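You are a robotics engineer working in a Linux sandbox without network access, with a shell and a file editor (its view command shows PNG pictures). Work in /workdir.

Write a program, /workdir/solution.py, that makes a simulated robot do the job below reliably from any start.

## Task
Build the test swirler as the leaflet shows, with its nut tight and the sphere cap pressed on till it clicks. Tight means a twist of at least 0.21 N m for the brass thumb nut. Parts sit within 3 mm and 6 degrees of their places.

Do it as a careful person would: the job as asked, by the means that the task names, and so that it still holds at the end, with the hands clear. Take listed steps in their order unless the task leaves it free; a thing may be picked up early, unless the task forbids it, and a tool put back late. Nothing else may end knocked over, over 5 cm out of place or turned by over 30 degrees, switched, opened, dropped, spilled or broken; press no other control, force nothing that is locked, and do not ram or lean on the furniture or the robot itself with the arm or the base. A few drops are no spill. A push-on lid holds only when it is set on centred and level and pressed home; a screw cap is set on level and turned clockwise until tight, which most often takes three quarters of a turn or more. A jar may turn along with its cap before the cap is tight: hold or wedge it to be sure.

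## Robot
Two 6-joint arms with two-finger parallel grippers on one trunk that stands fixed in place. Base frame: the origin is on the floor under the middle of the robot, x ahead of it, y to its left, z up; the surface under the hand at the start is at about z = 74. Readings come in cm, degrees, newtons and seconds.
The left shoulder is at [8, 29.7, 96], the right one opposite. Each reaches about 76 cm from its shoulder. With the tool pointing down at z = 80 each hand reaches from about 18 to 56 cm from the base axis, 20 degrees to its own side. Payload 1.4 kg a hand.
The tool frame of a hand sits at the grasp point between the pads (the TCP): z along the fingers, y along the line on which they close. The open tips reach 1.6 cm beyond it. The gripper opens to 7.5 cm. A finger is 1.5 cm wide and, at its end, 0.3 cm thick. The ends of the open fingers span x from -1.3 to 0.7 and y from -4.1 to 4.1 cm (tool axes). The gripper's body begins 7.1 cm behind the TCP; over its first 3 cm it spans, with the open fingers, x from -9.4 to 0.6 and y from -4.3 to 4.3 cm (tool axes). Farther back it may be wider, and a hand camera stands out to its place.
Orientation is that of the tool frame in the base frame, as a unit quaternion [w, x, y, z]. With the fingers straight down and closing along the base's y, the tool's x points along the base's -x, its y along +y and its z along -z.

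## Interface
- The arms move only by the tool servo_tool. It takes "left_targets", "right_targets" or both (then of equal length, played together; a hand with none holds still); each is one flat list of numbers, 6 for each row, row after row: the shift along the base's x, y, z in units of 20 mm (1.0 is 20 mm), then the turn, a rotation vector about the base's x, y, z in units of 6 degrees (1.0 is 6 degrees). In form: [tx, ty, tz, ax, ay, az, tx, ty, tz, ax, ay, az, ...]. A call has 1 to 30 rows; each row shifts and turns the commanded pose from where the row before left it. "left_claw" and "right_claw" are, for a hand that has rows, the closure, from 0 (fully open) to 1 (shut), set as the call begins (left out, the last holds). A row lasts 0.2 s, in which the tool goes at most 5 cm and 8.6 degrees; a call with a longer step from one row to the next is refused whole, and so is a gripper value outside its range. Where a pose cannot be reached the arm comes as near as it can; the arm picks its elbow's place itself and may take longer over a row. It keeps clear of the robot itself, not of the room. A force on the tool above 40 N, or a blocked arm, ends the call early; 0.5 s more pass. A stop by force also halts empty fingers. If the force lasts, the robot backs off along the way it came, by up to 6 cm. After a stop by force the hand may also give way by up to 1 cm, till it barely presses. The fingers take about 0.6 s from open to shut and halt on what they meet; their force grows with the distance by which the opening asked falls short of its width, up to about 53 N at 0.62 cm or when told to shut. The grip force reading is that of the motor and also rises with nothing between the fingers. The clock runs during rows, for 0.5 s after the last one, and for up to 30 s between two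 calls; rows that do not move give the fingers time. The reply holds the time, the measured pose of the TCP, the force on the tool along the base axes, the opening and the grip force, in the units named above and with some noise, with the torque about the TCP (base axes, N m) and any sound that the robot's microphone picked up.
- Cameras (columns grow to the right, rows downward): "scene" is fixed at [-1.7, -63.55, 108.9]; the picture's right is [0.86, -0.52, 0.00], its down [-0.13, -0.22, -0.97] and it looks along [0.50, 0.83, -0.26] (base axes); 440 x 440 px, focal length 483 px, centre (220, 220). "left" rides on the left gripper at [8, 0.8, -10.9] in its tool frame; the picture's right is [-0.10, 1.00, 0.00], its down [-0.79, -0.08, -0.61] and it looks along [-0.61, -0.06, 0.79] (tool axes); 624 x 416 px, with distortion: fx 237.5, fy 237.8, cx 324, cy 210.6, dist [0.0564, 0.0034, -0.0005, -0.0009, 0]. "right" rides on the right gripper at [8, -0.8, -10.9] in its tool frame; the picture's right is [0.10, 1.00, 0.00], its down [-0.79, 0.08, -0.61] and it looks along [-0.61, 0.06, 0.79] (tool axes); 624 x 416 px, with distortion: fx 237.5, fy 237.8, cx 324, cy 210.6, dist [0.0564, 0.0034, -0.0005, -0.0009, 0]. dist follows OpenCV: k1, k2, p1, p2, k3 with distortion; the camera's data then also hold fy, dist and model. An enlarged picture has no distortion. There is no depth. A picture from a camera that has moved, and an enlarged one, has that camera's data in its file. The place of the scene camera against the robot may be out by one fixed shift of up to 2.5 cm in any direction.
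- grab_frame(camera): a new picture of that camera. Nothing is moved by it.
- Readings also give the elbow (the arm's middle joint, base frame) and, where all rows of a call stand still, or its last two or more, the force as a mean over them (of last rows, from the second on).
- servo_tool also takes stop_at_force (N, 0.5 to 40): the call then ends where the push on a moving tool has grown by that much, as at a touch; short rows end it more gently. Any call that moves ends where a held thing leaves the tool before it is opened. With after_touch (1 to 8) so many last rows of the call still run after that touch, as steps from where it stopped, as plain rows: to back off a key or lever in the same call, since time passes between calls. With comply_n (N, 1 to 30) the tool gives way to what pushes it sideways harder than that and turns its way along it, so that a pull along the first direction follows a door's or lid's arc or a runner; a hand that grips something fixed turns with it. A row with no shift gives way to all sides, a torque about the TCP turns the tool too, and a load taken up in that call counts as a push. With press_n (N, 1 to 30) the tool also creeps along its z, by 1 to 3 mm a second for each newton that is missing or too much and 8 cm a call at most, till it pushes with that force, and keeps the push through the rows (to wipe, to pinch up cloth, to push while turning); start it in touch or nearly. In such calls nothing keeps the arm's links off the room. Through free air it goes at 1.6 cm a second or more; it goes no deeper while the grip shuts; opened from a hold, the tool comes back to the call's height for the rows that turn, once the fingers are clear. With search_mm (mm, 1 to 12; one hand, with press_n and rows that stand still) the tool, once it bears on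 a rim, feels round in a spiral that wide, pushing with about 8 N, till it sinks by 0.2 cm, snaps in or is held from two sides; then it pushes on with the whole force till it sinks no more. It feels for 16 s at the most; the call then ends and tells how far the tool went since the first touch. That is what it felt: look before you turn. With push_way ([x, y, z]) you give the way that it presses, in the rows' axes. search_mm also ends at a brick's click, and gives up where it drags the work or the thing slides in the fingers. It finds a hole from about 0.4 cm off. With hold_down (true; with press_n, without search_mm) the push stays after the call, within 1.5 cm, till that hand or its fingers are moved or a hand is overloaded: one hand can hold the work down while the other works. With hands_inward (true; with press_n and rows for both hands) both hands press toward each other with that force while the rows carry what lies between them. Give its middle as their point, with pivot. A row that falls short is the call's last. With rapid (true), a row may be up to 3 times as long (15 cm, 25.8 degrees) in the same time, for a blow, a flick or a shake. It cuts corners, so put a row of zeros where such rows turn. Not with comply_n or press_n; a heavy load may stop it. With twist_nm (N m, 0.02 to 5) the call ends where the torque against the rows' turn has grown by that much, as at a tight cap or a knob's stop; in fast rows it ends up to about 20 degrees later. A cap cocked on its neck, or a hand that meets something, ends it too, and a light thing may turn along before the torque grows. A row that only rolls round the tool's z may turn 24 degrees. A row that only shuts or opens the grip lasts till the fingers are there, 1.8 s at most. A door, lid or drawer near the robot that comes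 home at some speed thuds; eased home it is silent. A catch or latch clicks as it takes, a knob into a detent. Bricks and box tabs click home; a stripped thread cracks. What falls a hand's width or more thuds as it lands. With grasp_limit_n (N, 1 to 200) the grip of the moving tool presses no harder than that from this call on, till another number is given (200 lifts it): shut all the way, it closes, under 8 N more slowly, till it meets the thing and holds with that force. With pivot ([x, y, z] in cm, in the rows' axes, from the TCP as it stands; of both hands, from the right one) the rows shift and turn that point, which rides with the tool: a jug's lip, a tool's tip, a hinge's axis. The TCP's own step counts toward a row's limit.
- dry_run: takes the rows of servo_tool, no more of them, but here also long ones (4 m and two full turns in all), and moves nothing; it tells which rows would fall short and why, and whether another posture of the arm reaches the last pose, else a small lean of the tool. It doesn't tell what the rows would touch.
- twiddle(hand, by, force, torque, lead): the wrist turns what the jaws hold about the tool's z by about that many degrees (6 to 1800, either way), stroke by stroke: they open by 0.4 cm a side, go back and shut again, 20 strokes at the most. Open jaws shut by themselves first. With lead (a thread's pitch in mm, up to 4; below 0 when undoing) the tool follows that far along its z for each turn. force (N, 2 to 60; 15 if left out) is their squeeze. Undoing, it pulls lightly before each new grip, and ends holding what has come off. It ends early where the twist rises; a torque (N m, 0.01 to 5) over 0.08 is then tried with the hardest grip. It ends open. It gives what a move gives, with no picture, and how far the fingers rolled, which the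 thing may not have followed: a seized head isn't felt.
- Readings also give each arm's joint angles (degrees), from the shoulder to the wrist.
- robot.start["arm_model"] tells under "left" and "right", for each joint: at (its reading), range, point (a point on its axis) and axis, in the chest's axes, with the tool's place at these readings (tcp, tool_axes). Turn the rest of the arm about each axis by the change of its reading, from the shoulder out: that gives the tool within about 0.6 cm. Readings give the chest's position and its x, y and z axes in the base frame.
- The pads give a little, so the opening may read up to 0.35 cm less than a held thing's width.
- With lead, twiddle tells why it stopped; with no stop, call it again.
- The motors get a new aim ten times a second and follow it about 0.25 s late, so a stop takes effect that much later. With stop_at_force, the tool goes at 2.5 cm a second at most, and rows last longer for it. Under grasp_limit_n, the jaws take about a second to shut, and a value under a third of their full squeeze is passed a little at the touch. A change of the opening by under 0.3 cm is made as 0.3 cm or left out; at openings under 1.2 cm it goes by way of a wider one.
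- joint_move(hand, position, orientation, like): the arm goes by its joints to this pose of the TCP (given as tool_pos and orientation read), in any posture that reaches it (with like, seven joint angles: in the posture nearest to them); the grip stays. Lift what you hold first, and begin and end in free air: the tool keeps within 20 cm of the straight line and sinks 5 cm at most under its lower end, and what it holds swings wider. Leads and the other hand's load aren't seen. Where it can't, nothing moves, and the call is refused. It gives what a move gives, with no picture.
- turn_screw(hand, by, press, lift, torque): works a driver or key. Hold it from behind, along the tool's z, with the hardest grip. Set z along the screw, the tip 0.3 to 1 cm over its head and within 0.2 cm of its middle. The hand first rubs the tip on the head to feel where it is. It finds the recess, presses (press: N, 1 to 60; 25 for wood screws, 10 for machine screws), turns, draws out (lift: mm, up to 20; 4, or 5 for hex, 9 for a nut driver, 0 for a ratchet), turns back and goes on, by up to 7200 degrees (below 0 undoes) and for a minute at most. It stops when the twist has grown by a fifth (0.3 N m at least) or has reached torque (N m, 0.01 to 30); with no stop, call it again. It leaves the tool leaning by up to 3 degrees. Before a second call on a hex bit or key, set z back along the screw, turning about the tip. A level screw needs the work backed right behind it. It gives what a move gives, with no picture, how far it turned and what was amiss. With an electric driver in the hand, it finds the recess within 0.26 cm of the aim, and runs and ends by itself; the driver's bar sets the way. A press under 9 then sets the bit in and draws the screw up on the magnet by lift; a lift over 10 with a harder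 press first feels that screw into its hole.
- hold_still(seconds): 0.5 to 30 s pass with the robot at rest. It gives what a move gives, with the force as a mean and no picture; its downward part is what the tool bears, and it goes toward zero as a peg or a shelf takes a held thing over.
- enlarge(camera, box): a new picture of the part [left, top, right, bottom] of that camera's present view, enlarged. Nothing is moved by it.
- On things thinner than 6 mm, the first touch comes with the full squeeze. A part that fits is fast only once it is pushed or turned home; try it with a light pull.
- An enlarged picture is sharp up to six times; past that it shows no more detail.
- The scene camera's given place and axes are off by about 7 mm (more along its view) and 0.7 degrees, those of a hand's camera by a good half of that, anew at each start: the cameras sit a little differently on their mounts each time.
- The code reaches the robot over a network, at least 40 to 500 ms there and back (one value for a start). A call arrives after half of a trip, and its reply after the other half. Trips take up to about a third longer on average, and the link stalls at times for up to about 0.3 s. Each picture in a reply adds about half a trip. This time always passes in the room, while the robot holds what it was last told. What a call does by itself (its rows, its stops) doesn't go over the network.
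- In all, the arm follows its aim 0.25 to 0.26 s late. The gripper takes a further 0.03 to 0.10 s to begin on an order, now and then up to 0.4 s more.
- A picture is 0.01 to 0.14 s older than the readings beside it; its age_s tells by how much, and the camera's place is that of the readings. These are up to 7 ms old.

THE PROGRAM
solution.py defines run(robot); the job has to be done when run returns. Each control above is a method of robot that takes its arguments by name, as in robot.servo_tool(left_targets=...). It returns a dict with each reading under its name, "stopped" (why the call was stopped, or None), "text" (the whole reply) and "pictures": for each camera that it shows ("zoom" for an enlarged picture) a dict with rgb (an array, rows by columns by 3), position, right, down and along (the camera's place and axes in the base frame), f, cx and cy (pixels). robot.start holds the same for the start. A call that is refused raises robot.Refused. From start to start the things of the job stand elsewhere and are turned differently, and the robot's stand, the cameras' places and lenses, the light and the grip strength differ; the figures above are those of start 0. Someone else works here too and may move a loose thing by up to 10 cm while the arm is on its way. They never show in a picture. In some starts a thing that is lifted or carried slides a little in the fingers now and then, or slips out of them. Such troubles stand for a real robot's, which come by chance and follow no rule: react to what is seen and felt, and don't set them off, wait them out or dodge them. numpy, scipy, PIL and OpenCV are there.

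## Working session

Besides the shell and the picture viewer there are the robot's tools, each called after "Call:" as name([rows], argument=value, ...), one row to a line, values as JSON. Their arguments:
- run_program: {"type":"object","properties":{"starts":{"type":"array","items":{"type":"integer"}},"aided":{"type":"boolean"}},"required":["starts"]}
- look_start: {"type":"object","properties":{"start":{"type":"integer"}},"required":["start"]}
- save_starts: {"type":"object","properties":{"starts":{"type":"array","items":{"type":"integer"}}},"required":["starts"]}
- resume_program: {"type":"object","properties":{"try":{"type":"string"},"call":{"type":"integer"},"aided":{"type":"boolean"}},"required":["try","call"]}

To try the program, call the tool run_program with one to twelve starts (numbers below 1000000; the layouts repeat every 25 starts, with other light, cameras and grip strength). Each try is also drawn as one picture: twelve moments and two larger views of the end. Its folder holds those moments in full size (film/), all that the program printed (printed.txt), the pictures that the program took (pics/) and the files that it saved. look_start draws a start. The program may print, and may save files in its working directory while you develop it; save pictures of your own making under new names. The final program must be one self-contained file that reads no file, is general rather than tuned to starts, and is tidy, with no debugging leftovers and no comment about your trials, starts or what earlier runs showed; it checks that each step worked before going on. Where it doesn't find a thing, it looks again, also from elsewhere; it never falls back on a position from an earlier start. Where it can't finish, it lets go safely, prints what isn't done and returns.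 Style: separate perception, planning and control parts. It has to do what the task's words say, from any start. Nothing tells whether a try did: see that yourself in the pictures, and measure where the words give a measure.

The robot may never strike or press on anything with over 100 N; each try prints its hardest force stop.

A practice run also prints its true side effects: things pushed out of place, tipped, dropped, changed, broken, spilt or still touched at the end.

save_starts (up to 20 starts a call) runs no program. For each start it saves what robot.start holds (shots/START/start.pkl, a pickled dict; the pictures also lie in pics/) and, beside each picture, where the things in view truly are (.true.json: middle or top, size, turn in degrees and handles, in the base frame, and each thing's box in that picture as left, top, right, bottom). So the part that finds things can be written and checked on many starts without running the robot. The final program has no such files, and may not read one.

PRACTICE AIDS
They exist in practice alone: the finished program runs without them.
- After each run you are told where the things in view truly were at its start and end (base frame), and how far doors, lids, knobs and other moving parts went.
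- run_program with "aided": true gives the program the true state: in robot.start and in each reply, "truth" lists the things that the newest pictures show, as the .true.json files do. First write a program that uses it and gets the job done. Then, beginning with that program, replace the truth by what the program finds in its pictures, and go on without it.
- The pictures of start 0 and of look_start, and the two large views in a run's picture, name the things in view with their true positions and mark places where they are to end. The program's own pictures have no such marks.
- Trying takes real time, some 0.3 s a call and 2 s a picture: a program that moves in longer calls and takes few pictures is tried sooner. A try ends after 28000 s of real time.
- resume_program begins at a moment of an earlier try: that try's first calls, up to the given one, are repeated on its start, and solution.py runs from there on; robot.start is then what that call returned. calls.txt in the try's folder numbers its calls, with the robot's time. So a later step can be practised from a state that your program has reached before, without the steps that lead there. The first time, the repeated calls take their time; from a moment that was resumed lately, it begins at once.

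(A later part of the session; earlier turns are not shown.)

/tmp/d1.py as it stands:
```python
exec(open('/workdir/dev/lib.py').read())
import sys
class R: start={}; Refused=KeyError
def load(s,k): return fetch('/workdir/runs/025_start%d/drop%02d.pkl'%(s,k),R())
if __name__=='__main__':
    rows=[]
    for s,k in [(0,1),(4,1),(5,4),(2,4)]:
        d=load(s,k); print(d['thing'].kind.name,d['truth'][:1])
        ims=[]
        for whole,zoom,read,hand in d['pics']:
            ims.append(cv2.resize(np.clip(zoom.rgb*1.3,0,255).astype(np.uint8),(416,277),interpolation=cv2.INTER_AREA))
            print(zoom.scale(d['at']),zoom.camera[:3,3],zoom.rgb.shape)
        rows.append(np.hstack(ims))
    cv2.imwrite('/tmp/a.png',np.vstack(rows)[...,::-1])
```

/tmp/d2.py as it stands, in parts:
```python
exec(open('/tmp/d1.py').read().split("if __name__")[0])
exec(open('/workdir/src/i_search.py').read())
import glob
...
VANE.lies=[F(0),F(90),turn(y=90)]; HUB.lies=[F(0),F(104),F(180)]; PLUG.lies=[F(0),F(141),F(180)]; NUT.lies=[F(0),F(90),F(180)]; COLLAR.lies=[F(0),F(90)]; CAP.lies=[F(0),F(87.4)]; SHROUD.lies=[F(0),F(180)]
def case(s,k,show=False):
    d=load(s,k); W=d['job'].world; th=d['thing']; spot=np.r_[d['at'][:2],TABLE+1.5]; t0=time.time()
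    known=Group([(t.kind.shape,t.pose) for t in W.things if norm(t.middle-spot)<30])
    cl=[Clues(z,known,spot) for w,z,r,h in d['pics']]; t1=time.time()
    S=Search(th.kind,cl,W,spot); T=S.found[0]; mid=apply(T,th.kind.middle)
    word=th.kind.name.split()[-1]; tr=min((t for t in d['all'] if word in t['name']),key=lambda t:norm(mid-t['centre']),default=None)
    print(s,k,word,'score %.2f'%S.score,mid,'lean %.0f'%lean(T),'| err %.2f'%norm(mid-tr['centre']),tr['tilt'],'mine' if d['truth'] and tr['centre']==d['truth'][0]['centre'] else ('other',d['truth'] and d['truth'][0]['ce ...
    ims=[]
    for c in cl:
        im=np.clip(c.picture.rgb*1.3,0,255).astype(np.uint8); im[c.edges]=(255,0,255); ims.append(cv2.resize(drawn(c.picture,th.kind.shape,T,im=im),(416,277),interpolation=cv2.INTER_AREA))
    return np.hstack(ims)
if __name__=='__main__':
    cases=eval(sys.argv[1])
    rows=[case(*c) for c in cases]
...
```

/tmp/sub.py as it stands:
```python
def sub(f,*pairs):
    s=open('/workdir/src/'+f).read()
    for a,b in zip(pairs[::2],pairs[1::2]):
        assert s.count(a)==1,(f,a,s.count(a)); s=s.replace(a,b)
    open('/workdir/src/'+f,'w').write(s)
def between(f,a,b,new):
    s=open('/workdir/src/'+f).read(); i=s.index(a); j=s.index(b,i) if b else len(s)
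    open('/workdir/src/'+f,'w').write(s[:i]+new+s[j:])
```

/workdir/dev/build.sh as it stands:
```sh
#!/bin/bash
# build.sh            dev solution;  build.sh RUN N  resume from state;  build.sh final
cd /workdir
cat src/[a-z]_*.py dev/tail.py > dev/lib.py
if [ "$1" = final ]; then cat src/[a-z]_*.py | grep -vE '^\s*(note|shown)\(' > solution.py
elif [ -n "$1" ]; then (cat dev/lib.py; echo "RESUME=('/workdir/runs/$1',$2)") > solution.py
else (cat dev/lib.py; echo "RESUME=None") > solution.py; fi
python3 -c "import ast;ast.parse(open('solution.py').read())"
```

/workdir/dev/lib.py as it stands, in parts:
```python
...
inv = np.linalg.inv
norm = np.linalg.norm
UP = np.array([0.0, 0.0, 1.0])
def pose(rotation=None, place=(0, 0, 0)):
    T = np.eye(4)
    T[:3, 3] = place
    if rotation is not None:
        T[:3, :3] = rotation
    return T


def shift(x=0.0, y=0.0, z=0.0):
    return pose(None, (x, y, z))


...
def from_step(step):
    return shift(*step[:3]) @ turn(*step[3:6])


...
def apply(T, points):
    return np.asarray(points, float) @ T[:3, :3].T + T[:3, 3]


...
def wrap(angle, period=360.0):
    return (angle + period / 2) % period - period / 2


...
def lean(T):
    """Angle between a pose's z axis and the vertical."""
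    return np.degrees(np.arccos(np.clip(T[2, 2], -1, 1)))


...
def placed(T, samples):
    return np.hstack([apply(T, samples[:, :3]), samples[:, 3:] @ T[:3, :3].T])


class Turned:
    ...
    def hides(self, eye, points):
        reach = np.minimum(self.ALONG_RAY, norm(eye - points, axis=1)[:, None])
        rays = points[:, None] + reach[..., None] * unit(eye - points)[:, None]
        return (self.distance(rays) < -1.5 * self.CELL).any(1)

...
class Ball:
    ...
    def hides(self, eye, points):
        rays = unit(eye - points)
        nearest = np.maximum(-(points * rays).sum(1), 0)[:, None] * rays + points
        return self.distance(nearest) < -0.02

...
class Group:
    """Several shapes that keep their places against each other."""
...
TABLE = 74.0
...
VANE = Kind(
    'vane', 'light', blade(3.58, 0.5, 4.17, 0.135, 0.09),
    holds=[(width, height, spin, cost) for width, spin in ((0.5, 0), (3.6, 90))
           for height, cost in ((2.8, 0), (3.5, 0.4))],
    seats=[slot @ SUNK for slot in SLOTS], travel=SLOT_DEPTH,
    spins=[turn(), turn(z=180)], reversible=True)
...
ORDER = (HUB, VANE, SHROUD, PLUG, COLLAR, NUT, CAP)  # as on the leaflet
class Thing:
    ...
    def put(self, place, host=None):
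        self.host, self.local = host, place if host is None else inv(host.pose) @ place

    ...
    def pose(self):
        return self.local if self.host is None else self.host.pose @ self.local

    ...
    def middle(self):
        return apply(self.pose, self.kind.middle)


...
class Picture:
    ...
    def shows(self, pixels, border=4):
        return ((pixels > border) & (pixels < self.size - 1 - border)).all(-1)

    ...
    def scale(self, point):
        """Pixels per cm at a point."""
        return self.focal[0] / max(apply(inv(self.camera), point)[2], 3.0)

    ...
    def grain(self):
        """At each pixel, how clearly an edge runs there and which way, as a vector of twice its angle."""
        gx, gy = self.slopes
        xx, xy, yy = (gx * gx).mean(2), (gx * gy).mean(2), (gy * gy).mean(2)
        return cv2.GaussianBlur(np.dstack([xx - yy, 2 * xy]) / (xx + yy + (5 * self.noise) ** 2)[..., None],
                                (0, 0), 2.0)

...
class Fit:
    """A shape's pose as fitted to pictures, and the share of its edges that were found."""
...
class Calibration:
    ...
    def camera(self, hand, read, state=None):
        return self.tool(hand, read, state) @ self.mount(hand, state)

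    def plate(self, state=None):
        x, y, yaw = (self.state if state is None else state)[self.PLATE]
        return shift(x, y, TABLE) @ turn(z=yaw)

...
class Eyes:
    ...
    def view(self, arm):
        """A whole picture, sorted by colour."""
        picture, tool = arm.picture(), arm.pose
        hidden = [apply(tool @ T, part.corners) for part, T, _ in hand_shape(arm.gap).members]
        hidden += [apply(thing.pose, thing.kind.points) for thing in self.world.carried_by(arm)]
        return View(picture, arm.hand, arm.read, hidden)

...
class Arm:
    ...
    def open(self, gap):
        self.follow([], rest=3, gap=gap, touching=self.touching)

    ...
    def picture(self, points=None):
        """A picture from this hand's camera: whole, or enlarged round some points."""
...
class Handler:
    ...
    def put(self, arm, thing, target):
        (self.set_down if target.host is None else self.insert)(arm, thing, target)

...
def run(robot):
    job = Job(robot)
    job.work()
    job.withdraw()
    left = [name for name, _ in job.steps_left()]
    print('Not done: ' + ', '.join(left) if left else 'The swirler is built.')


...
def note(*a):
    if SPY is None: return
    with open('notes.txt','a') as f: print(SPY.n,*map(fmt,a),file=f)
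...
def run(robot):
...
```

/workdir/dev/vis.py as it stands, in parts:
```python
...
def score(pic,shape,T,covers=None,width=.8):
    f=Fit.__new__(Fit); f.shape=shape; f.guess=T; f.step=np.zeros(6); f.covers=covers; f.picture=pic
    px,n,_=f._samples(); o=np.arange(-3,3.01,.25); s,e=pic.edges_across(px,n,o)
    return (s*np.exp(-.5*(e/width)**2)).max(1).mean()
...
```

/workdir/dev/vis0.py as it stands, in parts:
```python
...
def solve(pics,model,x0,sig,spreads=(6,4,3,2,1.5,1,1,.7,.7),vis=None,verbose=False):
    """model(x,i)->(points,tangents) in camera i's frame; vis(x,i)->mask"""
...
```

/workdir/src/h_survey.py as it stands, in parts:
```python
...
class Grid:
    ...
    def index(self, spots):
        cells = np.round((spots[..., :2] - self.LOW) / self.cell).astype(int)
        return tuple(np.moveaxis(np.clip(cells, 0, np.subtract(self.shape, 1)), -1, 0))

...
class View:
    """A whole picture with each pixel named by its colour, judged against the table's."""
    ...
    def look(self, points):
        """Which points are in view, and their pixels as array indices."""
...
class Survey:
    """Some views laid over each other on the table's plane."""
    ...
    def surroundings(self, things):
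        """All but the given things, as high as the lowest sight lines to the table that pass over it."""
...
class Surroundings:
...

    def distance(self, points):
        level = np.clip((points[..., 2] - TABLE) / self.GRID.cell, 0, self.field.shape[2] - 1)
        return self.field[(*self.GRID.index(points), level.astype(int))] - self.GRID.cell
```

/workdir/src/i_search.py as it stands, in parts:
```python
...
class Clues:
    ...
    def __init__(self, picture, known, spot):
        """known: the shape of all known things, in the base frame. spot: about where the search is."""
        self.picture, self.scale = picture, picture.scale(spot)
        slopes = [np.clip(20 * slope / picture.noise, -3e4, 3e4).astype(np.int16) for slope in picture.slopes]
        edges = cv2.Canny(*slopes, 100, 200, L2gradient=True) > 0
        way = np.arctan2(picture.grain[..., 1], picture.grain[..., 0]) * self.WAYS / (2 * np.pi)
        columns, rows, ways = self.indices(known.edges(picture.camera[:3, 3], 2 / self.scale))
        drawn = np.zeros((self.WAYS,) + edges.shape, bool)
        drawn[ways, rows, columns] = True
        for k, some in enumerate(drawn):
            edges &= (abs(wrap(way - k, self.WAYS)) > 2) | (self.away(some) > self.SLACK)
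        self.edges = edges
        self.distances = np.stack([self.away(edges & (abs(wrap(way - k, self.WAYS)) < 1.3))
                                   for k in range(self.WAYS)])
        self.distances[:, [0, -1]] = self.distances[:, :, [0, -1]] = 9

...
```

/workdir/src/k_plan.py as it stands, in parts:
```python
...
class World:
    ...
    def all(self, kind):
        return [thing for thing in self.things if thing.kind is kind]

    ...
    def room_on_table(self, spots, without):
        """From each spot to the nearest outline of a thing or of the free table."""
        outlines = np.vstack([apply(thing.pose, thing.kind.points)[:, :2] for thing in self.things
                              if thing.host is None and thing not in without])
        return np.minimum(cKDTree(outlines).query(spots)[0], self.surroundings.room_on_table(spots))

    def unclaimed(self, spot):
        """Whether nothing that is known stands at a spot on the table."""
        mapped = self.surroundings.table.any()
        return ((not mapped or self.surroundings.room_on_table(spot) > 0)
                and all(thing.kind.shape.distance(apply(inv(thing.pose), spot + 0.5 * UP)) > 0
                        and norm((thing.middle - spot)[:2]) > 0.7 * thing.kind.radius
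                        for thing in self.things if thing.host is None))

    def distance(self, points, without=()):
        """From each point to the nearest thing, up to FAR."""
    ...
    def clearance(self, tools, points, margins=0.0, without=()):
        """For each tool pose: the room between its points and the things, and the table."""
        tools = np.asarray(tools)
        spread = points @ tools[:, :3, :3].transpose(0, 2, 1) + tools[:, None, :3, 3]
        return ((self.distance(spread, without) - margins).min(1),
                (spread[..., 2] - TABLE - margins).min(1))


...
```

View /tmp/a.png

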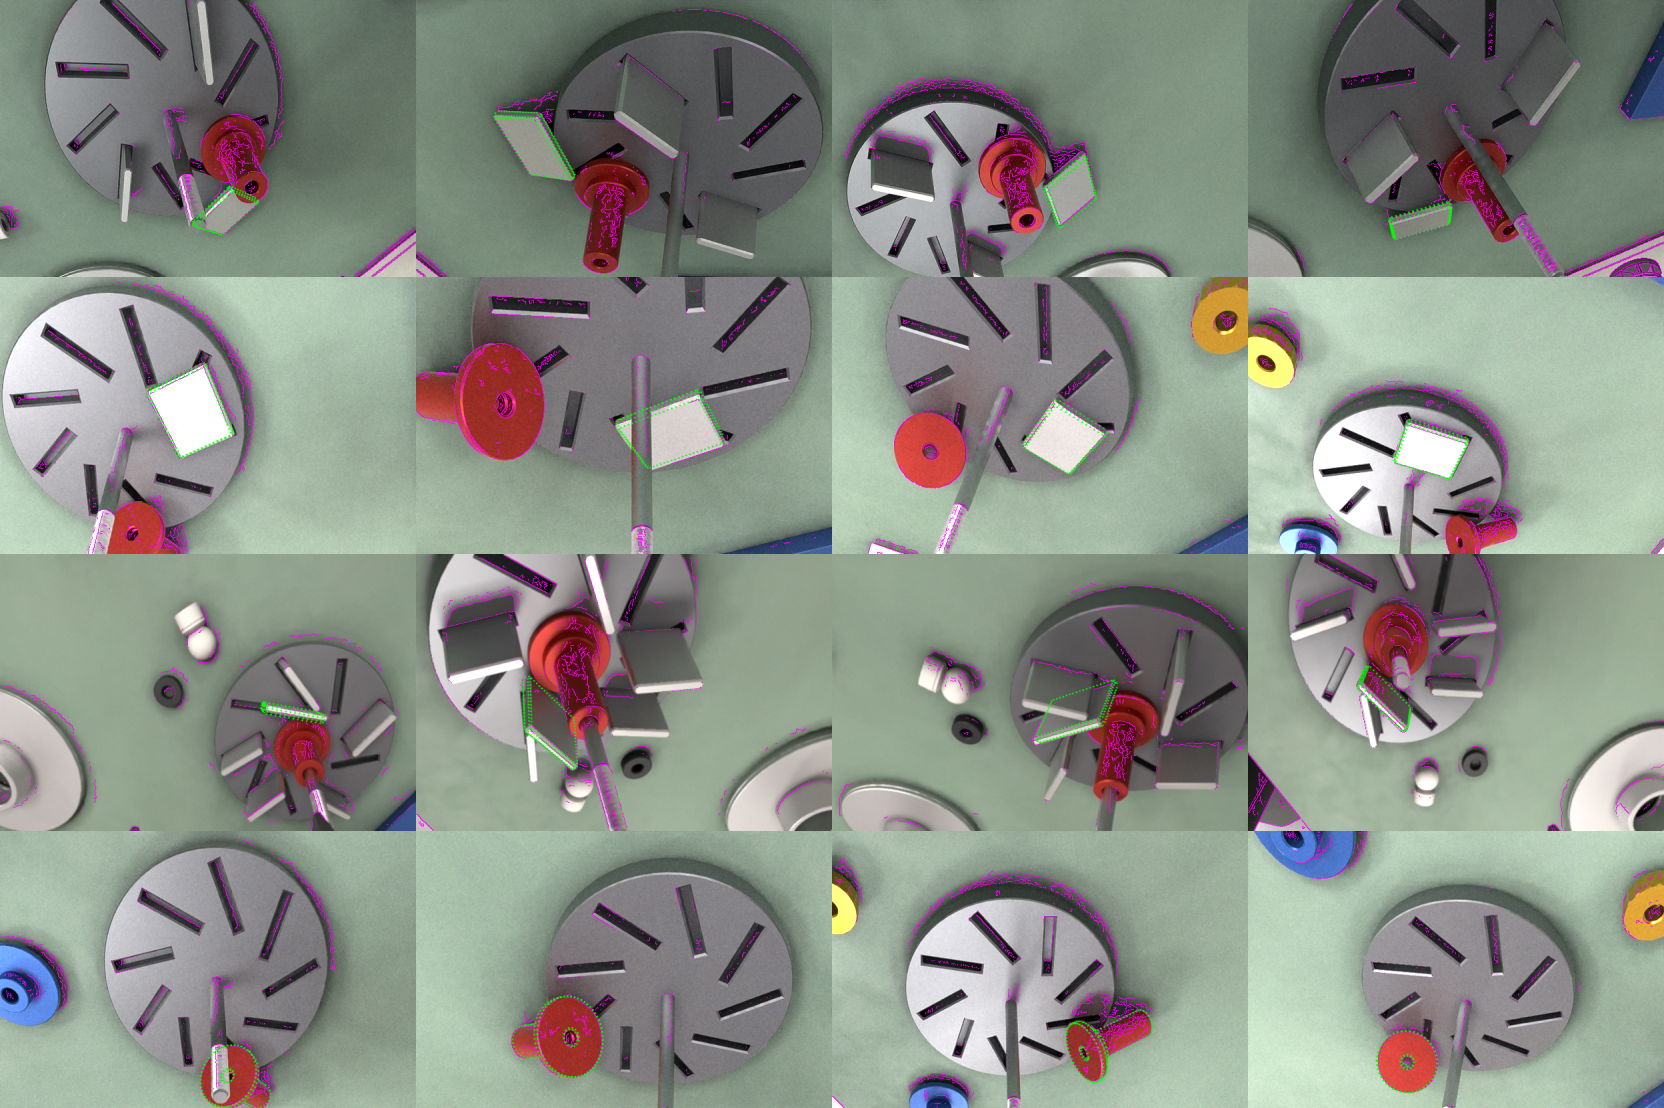

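```bash
cd /workdir; python3 - <<'E'
exec(open('/tmp/sub.py').read())
sub('i_search.py',"edges = cv2.Canny(*slopes, 100, 200, L2gradient=True) > 0","edges = (cv2.Canny(*slopes, 120, 200, L2gradient=True) > 0) & (norm(picture.grain, axis=2) > 0.55)")
s=open('/tmp/d2.py').read()
s=s.replace("mid=apply(T,th.kind.middle)","mid=apply(T,th.kind.middle)+(np.array([t for t in d['all'] if 'plate' in t['name']][0]['centre'])-W.plate.middle if any('plate' in t['name'] for t in d['all']) else 0)")
s=s.replace("cases=eval(sys.argv[1])","cases=eval(sys.argv[1]); cases=[(s,k) for s in cases for k in range(len(glob.glob('/workdir/runs/025_start%d/drop*.pkl'%s)))] if isinstance(cases[0],int) else cases")
open('/tmp/d2.py','w').write(s)
E
export OMP_NUM_THREADS=1 OPENBLAS_NUM_THREADS=1; python3 /tmp/d2.py '[0,2,5]' > /tmp/o1 2>&1 & python3 /tmp/d2.py '[4,6,8]' > /tmp/o2 2>&1; wait; cat /tmp/o1 /tmp/o2 | sed 's/ t .*//'
```

```text
0 0 hub score 0.48 [49.52 13.12 78.22] lean 0 | err 0.15 0 mine
0 1 vane score 0.45 [52.03  9.73 75.26] lean 82 | err 0.22 97 mine
0 2 vane score 0.60 [52.56 19.55 74.2 ] lean 89 | err 0.17 90 mine
0 3 vane score 0.45 [52.6  19.51 74.25] lean 89 | err 0.16 90 ('other', [62.8, 23.6, 74.2], '14')
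0 4 vane score 0.31 [52.09  9.79 74.79] lean 106 | err 0.36 97 ('other', [47.8, 17.1, 77.5], '0')
0 5 vane score 0.48 [52.86  7.59 74.61] lean 98 | err 0.26 97 mine
0 6 vane score 0.51 [51.7  20.86 74.58] lean 89 | err 0.17 90 mine
0 7 vane score 0.56 [41.38 38.83 75.73] lean 88 | err 0.27 90 mine
0 8 shroud score 0.24 [47.4   9.15 82.37] lean 65 | err 0.12 64 mine
0 9 plug score 0.67 [38.7  -6.7  75.23] lean 2 | err 0.19 0 mine
0 10 collar score 0.73 [32.24 -1.6  74.55] lean 176 | err 0.15 0 mine
0 11 nut score 0.58 [39.24 12.6  76.25] lean 3 | err 0.15 0 mine
0 12 cap score 0.47 [39.12  1.1  75.53] lean 14 | err 0.93 88 mine
2 0 hub score 0.53 [45.06 18.92 77.92] lean 1 | err 0.37 0 mine
2 1 vane score 0.38 [47.99 24.68 75.87] lean 0 | err 0.31 0 mine
2 2 vane score 0.29 [50.95 14.34 77.26] lean 85 | err 0.71 0 mine
2 3 vane score 0.59 [33.36 12.99 74.89] lean 107 | err 0.54 71 ('other', [40.1, 10.8, 77.5], '6')
2 4 vane score 0.53 [37.44 29.41 75.34] lean 89 | err 0.57 90 mine
2 5 shroud score 0.58 [54.08 -8.26 76.12] lean 1 | err 0.52 0 mine
2 6 plug score 0.62 [36.05  3.78 75.17] lean 179 | err 0.62 180 mine
2 7 collar score 0.44 [36.92 -3.25 74.19] lean 2 | err 0.56 0 mine
2 8 nut score 0.50 [47.35 -3.18 74.65] lean 4 | err 0.55 0 mine
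2 9 cap score 0.41 [46.06  7.96 76.05] lean 52 | err 28.06 88 mine
5 0 vane score 0.62 [42.35 29.62 75.63] lean 89 | err 0.41 90 mine
5 1 vane score 0.46 [48.74 12.43 77.52] lean 1 | err 0.19 0 mine
5 2 vane score 0.60 [46.69 32.43 77.62] lean 179 | err 0.20 0 mine
5 3 vane score 0.49 [54.99 30.89 77.05] lean 94 | err 0.44 90 mine
5 4 vane score 0.47 [42.32 10.79 77.11] lean 91 | err 0.24 90 mine
5 5 shroud score 0.67 [58.19 -7.35 75.99] lean 2 | err 0.27 0 mine
5 6 plug score 0.69 [44.64 -3.24 75.18] lean 0 | err 0.17 0 mine
5 7 collar score 0.60 [43.24  0.77 74.38] lean 4 | err 0.14 0 mine
5 8 nut score 0.79 [ 45.23 -18.2   75.22] lean 1 | err 0.58 0 mine
4 0 hub score 0.66 [49.76  7.65 76.23] lean 119 | err 0.16 120 mine
4 1 vane score 0.43 [45.11 16.05 75.53] lean 87 | err 0.13 90 mine
4 2 vane score 0.53 [44.59 16.12 75.67] lean 95 | err 0.31 90 ('other', [43.1, 6.5, 75.6], '1')
4 3 vane score 0.51 [67.   14.44 75.19] lean 59 | err 13.81 0 mine
4 4 vane score 0.50 [47.2  32.02 77.45] lean 1 | err 0.55 0 mine
4 5 vane score 0.43 [44.67 16.23 75.53] lean 91 | err 0.26 90 ('other', [48.8, 24.5, 76.1], '1')
4 6 vane score 0.49 [44.69 16.16 75.68] lean 90 | err 0.20 90 ('other', [38.2, 13.8, 77.5], '1')
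4 7 vane score 0.50 [57.41 37.84 75.61] lean 89 | err 0.62 90 mine
4 8 vane score 0.55 [43.12  6.56 75.65] lean 90 | err 0.08 90 ('other', [40.2, 10.9, 75.6], '6')
4 9 shroud score 0.43 [42.05  2.3  76.04] lean 179 | err 0.19 180 mine
4 10 plug score 0.64 [29.92 11.84 75.27] lean 0 | err 0.40 0 mine
4 11 collar score 0.68 [41.56  6.98 77.84] lean 1 | err 0.06 0 mine
4 12 nut score 0.46 [47.92 10.45 76.31] lean 178 | err 0.21 180 mine
6 0 hub score 0.65 [35.15 17.96 76.69] lean 1 | err 0.27 0 mine
6 1 vane score 0.41 [45.43  9.28 75.91] lean 177 | err 0.35 0 mine
6 2 vane score 0.65 [46.87 11.51 74.22] lean 91 | err 0.27 90 mine
6 3 vane score 0.64 [39.56 -6.43 74.97] lean 105 | err 0.19 105 ('other', [44.6, 7.2, 74.2], '7')
6 4 shroud score 0.47 [39.55 -4.07 78.98] lean 27 | err 0.10 27 mine
6 5 plug score 0.20 [40.23 -4.08 78.94] lean 147 | err 30.33 141 mine
6 6 collar score 0.39 [36.5   4.02 75.79] lean 179 | err 0.30 180 mine
6 7 nut score 0.67 [ 34.48 -18.75  74.49] lean 3 | err 0.26 0 mine
8 0 hub score 0.55 [40.34 23.37 75.48] lean 104 | err 0.25 104 mine
8 1 vane score 0.68 [52.62 15.19 74.2 ] lean 91 | err 0.08 90 mine
8 2 vane score 0.55 [53.12 15.23 74.13] lean 90 | err 0.43 90 ('other', [47.6, 12.8, 77.5], '1')
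8 3 vane score 0.66 [46.86 -0.67 74.42] lean 90 | err 0.24 90 ('other', [47.4, 10.9, 76.5], '5')
8 4 vane score 0.61 [46.69 -0.58 74.23] lean 92 | err 0.21 90 ('other', [40.5, 6.8, 76.5], '1')
8 5 shroud score 0.74 [41.8  -9.59 76.38] lean 1 | err 0.55 0 mine
8 6 plug score 0.68 [32.14 17.25 75.14] lean 2 | err 0.51 0 mine
8 7 collar score 0.72 [55.02 -1.86 74.33] lean 3 | err 0.37 0 mine
8 8 nut score 0.76 [32.4  -4.69 74.93] lean 177 | err 0.46 180 mine
8 9 cap score 0.24 [32.96 16.96 74.7 ] lean 90 | err 74.29 88 mine
```

```bash
cd /workdir; cat > src/i_search.py <<'E'
# =============================================================================
# Perception: finding a part that lies anyhow
# =============================================================================

class Clues:
    """The edges in a picture that no known thing accounts for, sorted by the way they run."""

    WAYS = 12
    SLACK = 0.22  # how far a known edge may show from its place

    def __init__(self, picture, view, known, spot):
        """view: the whole picture from the same place. known: the shape of all known things."""
        self.picture, self.view, self.known, self.scale = picture, view, known, picture.scale(spot)
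        self.eye = picture.camera[:3, 3]
        slopes = [np.clip(20 * slope / picture.noise, -3e4, 3e4).astype(np.int16) for slope in picture.slopes]
        edges = (cv2.Canny(*slopes, 100, 180, L2gradient=True) > 0) & (norm(picture.grain, axis=2) > 0.45)
        way = np.arctan2(picture.grain[..., 1], picture.grain[..., 0]) * self.WAYS / (2 * np.pi)
        drawn = np.zeros((self.WAYS,) + edges.shape, bool)
        drawn[self.indices(known.edges(self.eye, 2 / self.scale))] = True
        for k, some in enumerate(drawn):
            edges &= (abs(wrap(way - k, self.WAYS)) > 2) | (self.away(some) > self.SLACK)
        self.edges = edges
        self.distances = np.stack([self.away(edges & (abs(wrap(way - k, self.WAYS)) < 1.3))
                                   for k in range(self.WAYS)])
        self.distances[:, [0, -1]] = self.distances[:, :, [0, -1]] = 9

    def away(self, pixels):
        return cv2.distanceTransform((~pixels).astype(np.uint8), cv2.DIST_L2, 3).clip(0, 999) / self.scale

    def indices(self, samples):
        """The way, the row and the column of edge samples."""
        pixels = self.picture.pixels(samples[..., :3])
        dx, dy = np.moveaxis(self.picture.pixels(samples[..., :3] + 0.01 * samples[..., 3:]) - pixels, -1, 0)
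        columns, rows = np.moveaxis(np.clip(pixels + 0.5, 0, self.picture.size - 1).astype(int), -1, 0)
        return np.round(np.arctan2(dx, -dy) * self.WAYS / np.pi).astype(int) % self.WAYS, rows, columns

    def match(self, samples, tolerance):
        """For each edge sample, from 0 to 1: whether it lies on a clue."""
        return 1 / (1 + (self.distances[self.indices(samples)] / tolerance) ** 2)

    def open(self, points):
        return self.picture.shows(self.picture.pixels(points)) & ~self.known.hides(self.eye, points)

    def tinted(self, kind, points):
        return self.view.names[self.view.look(points)[1]] == View.NAMES.index(kind.tint)

    def promise(self, kind, points):
        """How well the clues and the colour round some points would suit a part's middle."""
        blurred = cv2.GaussianBlur(self.edges.astype(np.float32), (0, 0), 0.6 * kind.reach * self.scale)
        density = blurred[self.indices(np.c_[points, 0 * points])[1:]] * self.scale * kind.reach
        return ((0.1 + np.minimum(density, 1) * self.picture.shows(self.picture.pixels(points)))
                * (0.3 + self.tinted(kind, points)))


class Search:
    """Draws poses by chance where there are clues, and improves ever fewer of them."""

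    RADIUS = 13
    SIGHTS = Rotation.random(400, random_state=0).apply(UP)
    ROUNDS = ((3000, 12, 0.3), (600, 40, 0.22), (200, 60, 0.16), (80, 80, 0.12))  # poses, tries, tolerance
    DOUBT = np.repeat([0.2, 4], 3)
    UNMODELLED = np.diag(np.repeat([0.15, 0.3], 3) ** 2)

    def __init__(self, kind, clues, world):
        self.kind, self.clues, self.world = kind, clues, world
        self.random = np.random.default_rng(0)
        self.shape = Group([(kind.shape, shift(*-kind.middle))])  # all poses here are those of its middle
        self.points = kind.points - kind.middle
        outlines = [self.shape.edges(25 * sight, 0.2) for sight in self.SIGHTS]
        self.outlines = np.array([edges[np.linspace(0, len(edges) - 1, 60).astype(int)] for edges in outlines])

    def near(self, spot):
        """How sure (0 to 1) the likeliest pose near a spot is, and that pose."""
        poses = self.first_draw(spot, 120000)
        scores = self.scores(poses, 0.4, 4)
        for count, tries, tolerance in self.ROUNDS:
            poses = self.best(poses, scores, count, 0.4)
            for size in (1.3 * tolerance, 0.6 * tolerance):
                poses, scores = self.improved(poses, tries, size, tolerance)
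        found = [self.fitted(T) for T in self.best(poses, scores, 10, 1.0)]
        note('  found', *[x for s, T in found[:4] for x in (s, T[:3, 3], lean(T))])
        sureness, T = max(found, key=lambda pair: pair[0])
        return sureness, T @ shift(*-self.kind.middle)

    def first_draw(self, spot, count):
        """Half of the poses are as the part would lie on a level top, half are turned anyhow."""
        points = self.random.uniform(-1, 1, (4 * count, 3)) * [self.RADIUS, self.RADIUS, 7] + (*spot[:2], TABLE + 7)
        likely = (np.prod([clues.promise(self.kind, points) for clues in self.clues], 0) ** 1.5
                  * np.exp((TABLE - points[:, 2]) / 5) * (1e-6 + self.world.surroundings.may_hold(points)))
        poses = np.tile(np.eye(4), (count, 1, 1))
        poses[:, :3, 3] = self.random.choice(points, count, p=likely / likely.sum())
        poses[:, :3, :3] = Rotation.random(count, random_state=0).as_matrix()
        headings = Rotation.from_rotvec(self.random.uniform(0, 7, (count // 2, 1)) * UP).as_matrix()
        poses[1::2, :3, :3] = headings @ self.random.choice(self.kind.lies, count // 2)[:, :3, :3]
        return poses

    def scores(self, poses, tolerance, every):
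        if len(poses) > 10000:
            return np.hstack([self.scores(some, tolerance, every) for some in np.array_split(poses, 20)])
        back, middles, total = poses[:, :3, :3].transpose(0, 2, 1), poses[:, None, :3, 3], 0
        for clues in self.clues:
            sights = (back * (clues.eye - middles)).sum(2)
            outlines = self.outlines[(sights @ self.SIGHTS.T).argmax(1), ::every]
            samples = np.dstack([outlines[..., :3] @ back + middles, outlines[..., 3:] @ back])
            total += clues.match(samples, tolerance).mean(1)
        return total

    def improved(self, poses, tries, size, tolerance):
        """For each pose the best of some tries near it, and its score."""
        steps = self.random.normal(size=(len(poses), tries, 6)) * size * (np.arange(tries) / tries)[:, None] ** 0.5
        tried = np.repeat(poses[:, None], tries, 1)
        turns = Rotation.from_rotvec(steps[..., 3:].reshape(-1, 3) / (0.8 * self.kind.reach)).as_matrix()
        tried[..., :3, :3] = turns.reshape(-1, tries, 3, 3) @ tried[..., :3, :3]
        tried[..., :3, 3] += steps[..., :3]
        scores = self.scores(tried.reshape(-1, 4, 4), tolerance, 1 + (tolerance > 0.2)).reshape(-1, tries)
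        return tried[np.arange(len(poses)), scores.argmax(1)], scores.max(1)

    def rest_error(self, poses):
        """How far each pose is from resting on something: afloat, or sunk into it."""
        return abs(np.minimum(*self.world.clearance(poses, self.points)))

    def best(self, poses, scores, count, apart):
        """The best poses that are unlike each other."""
        order = np.argsort(-scores)[:3 * count + 100]
        poses = poses[order[np.argsort(-scores[order] * np.interp(self.rest_error(poses[order]), (0.5, 2), (1, 0.5)))]]
        marks = np.hstack([poses[:, :3, 3], poses[:, :3, 2] * self.kind.reach])
        neighbours, left = cKDTree(marks).query_ball_point(marks, apart), np.ones(len(poses), bool)
        for i, others in enumerate(neighbours):
            if left[i]:
                left[[j for j in others if j > i]] = False
        return poses[left][:count]

    def fitted(self, guess):
        """Fits a guess to each picture; gives how sure it is, and the pose that suits all pictures."""
        stiffness, pull, matches, tints = np.diag(self.DOUBT ** -2), 0, [np.zeros(10)], [[0]]
        for clues in self.clues:
            fit = Fit(clues.picture, self.shape, guess, self.DOUBT, clues.known)
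            weight = inv(inv(fit.information + 1e-4 * np.eye(6)) + self.UNMODELLED)
            stiffness, pull = stiffness + weight, pull + weight @ fit.step
            samples = placed(fit.pose, self.shape.edges(apply(inv(fit.pose), clues.eye), 0.2))
            matches.append(clues.match(samples[clues.open(samples[:, :3])], 0.1))
            points = apply(fit.pose, 0.85 * self.points)
            tints.append(clues.tinted(self.kind, points[clues.open(points)]))
        T = guess @ from_step(np.linalg.solve(stiffness, pull))
        return (np.hstack(matches).mean() * min(np.hstack(tints).mean() / 0.6, 1)
                * np.interp(self.rest_error(T[None])[0], (0.35, 1.5), (1, 0.5))), T


E
python3 - <<'E'
exec(open('/tmp/sub.py').read())
sub('h_survey.py',"    def distance(self, points):\n        level","    def may_hold(self, spots):\n        \"\"\"Whether a part of the kit can lie at each spot; anywhere, till the table is mapped.\"\"\"\n        return (self.room_on_table(spots) > 0) | (not self.table.any())\n\n    def distance(self, points):\n        level")
sub('k_plan.py',"""        mapped = self.surroundings.table.any()
        return ((not mapped or self.surroundings.room_on_table(spot) > 0)
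""","""        return (self.surroundings.may_hold(spot)
""")
s=open('/tmp/d2.py').read()
s=s.replace("cl=[Clues(z,known,spot) for w,z,r,h in d['pics']]","cl=[Clues(z,View(w,h,r,[]),known,spot) for w,z,r,h in d['pics']]")
s=s.replace("S=Search(th.kind,cl,W,spot); T=S.found[0];","S=Search(th.kind,cl,W); S.score,T=S.near(spot);")
s=s.replace("def case(","for k in ORDER: k.lies=np.array(k.lies); k.tint='grey' if k.colour in Survey.BRIGHTNESS else k.colour\ndef case(")
s=s.replace("spot=np.r_","""
    for t,tr in [(t,tr) for t in W.all(VANE) if t.host is None and not t.missing for tr in [0]]:
        if (s,tuple(t.middle.round(1))) in FIX: t.put(FIX[s,tuple(t.middle.round(1))])
    spot=np.r_""").replace("def case(","FIX={}\ndef case(").replace("    ims=[]\n","    if th.kind is VANE and d['truth']: FIX[s,tuple(d['truth'][0]['centre'])]=T\n    ims=[]\n")
open('/tmp/d2.py','w').write(s)
E
dev/build.sh; export OMP_NUM_THREADS=1 OPENBLAS_NUM_THREADS=1; python3 /tmp/d2.py '[0,2,5]' > /tmp/o1 2>&1 & python3 /tmp/d2.py '[4,6,8]' > /tmp/o2 2>&1; wait; cat /tmp/o1 /tmp/o2 | sed -E 's/ score//; s/\[ *[0-9]+\.[0-9]+ +-?[0-9]+\.[0-9]* +([0-9.]+) *\] lean/z\1/'
```

```text
0 0 hub 0.67 z78.17 0 | err 0.12 0 mine t 1.9 15.0
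0 1 vane 0.67 z75.25 97 | err 0.21 97 mine t 2.2 10.3
0 2 vane 0.81 z74.3 91 | err 0.13 90 mine t 2.1 9.8
0 3 vane 0.24 z80.27 13 | err 4.97 0 ('other', [62.8, 23.6, 74.2], '14') t 1.9 9.6
0 4 vane 0.48 z77.53 17 | err 0.55 0 mine t 2.2 10.6
0 5 vane 0.77 z74.71 83 | err 0.16 97 mine t 2.1 9.4
0 6 vane 0.74 z74.72 91 | err 0.13 90 mine t 1.9 10.2
0 7 vane 0.76 z75.91 91 | err 0.34 90 mine t 1.3 9.9
0 8 shroud 0.55 z82.47 64 | err 0.16 64 mine t 1.9 34.6
0 9 plug 0.81 z75.32 0 | err 0.24 0 mine t 2.1 15.4
0 10 collar 0.87 z74.56 179 | err 0.16 0 mine t 2.1 5.7
0 11 nut 0.78 z76.26 1 | err 0.17 0 mine t 2.5 10.2
0 12 cap 0.64 z75.09 86 | err 0.12 88 mine t 1.9 10.1
2 0 hub 0.73 z77.99 0 | err 0.31 0 mine t 1.6 16.2
2 1 vane 0.47 z76.35 17 | err 0.71 0 mine t 1.6 10.7
2 2 vane 0.54 z77.36 1 | err 0.25 0 mine t 2.3 11.8
2 3 vane 0.79 z74.92 72 | err 0.46 71 ('other', [40.1, 10.8, 77.5], '6') t 2.0 11.0
2 4 vane 0.75 z75.82 90 | err 0.55 90 mine t 1.5 9.8
2 5 shroud 0.82 [54.   -8.15 76.33] lean 1 | err 0.56 0 mine t 1.5 28.9
2 6 plug 0.82 z75.15 179 | err 0.60 180 mine t 2.0 13.7
2 7 collar 0.84 z74.27 1 | err 0.57 0 mine t 2.2 11.9
2 8 nut 0.77 z74.7 1 | err 0.54 0 mine t 2.2 8.0
2 9 cap 0.11 z74.91 127 | err 26.32 88 mine t 1.9 12.3
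5 0 vane 0.79 z75.69 89 | err 0.42 90 mine t 1.6 10.7
5 1 vane 0.59 z77.53 0 | err 0.23 0 mine t 2.3 10.7
5 2 vane 0.73 z77.57 0 | err 0.18 0 mine t 1.4 10.5
5 3 vane 0.62 z77.1 91 | err 0.41 90 mine t 1.3 9.4
5 4 vane 0.57 z77.2 90 | err 0.16 90 mine t 2.3 10.9
5 5 shroud 0.85 z76.15 0 | err 0.29 0 mine t 1.8 25.9
5 6 plug 0.86 z75.23 0 | err 0.20 0 mine t 2.0 14.2
5 7 collar 0.73 z74.42 1 | err 0.13 0 mine t 2.3 5.9
5 8 nut 0.83 z75.21 1 | err 0.58 0 mine t 1.2 8.4
4 0 hub 0.81 z76.14 120 | err 0.21 120 mine t 2.3 13.7
4 1 vane 0.58 z75.74 90 | err 0.20 90 mine t 2.1 10.6
4 2 vane 0.60 z75.84 90 | err 0.30 90 mine t 1.9 10.3
4 3 vane 0.67 z75.81 57 | err 13.39 0 mine t 1.9 9.4
4 4 vane 0.67 z77.54 0 | err 0.52 0 mine t 1.6 10.3
4 5 vane 0.37 z76.42 16 | err 0.56 0 mine t 1.7 10.3
4 6 vane 0.52 z77.51 180 | err 0.23 0 mine t 1.8 10.9
4 7 vane 0.57 z75.66 90 | err 0.64 90 mine t 1.4 9.7
4 8 vane 0.78 z75.78 90 | err 0.27 90 mine t 2.5 10.9
4 9 shroud 0.73 z76.11 180 | err 0.23 180 mine t 1.8 31.7
4 10 plug 0.82 z75.23 0 | err 0.38 0 mine t 1.7 14.9
4 11 collar 0.79 z77.79 1 | err 0.03 0 mine t 2.3 11.6
4 12 nut 0.58 z76.3 179 | err 0.20 180 mine t 2.3 9.9
6 0 hub 0.79 z76.68 0 | err 0.25 0 mine t 1.5 14.4
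6 1 vane 0.51 z74.07 90 | err 2.93 0 ('other', [45.2, 9.1, 76.1], '1') t 2.1 10.6
6 2 vane 0.83 z74.22 89 | err 0.34 90 mine t 1.7 10.2
6 3 vane 0.82 z74.37 90 | err 0.22 90 mine t 2.3 10.7
6 4 shroud 0.71 z78.92 27 | err 0.14 27 mine t 1.7 36.2
6 5 plug 0.00 z79.51 155 | err 30.76 141 mine t 2.0 16.5
6 6 collar 0.62 z75.87 1 | err 0.30 180 mine t 1.6 12.4
6 7 nut 0.86 z74.58 2 | err 0.18 0 mine t 1.6 9.0
8 0 hub 0.68 z75.39 105 | err 0.32 104 mine t 1.6 16.7
8 1 vane 0.82 z74.26 90 | err 0.13 90 mine t 2.2 10.6
8 2 vane 0.68 z77.38 0 | err 0.37 0 mine t 2.1 10.9
8 3 vane 0.85 z74.44 90 | err 0.27 90 ('other', [47.4, 10.9, 76.5], '5') t 2.5 10.7
8 4 vane 0.63 z76.56 1 | err 0.19 0 mine t 2.5 10.7
8 5 shroud 0.88 z76.39 1 | err 0.57 0 mine t 1.5 33.2
8 6 plug 0.89 z75.19 0 | err 0.48 0 mine t 2.1 13.6
8 7 collar 0.86 z74.27 1 | err 0.34 0 mine t 2.2 7.0
8 8 nut 0.87 z74.93 179 | err 0.46 180 mine t 1.8 6.6
8 9 cap 0.23 z76.04 21 | err 78.00 88 mine t 2.0 16.0
```

```bash
cd /workdir; python3 /tmp/d2.py '[(2,1),(6,1),(4,3),(4,5)]' >/dev/null
```

```text
(no output)
```

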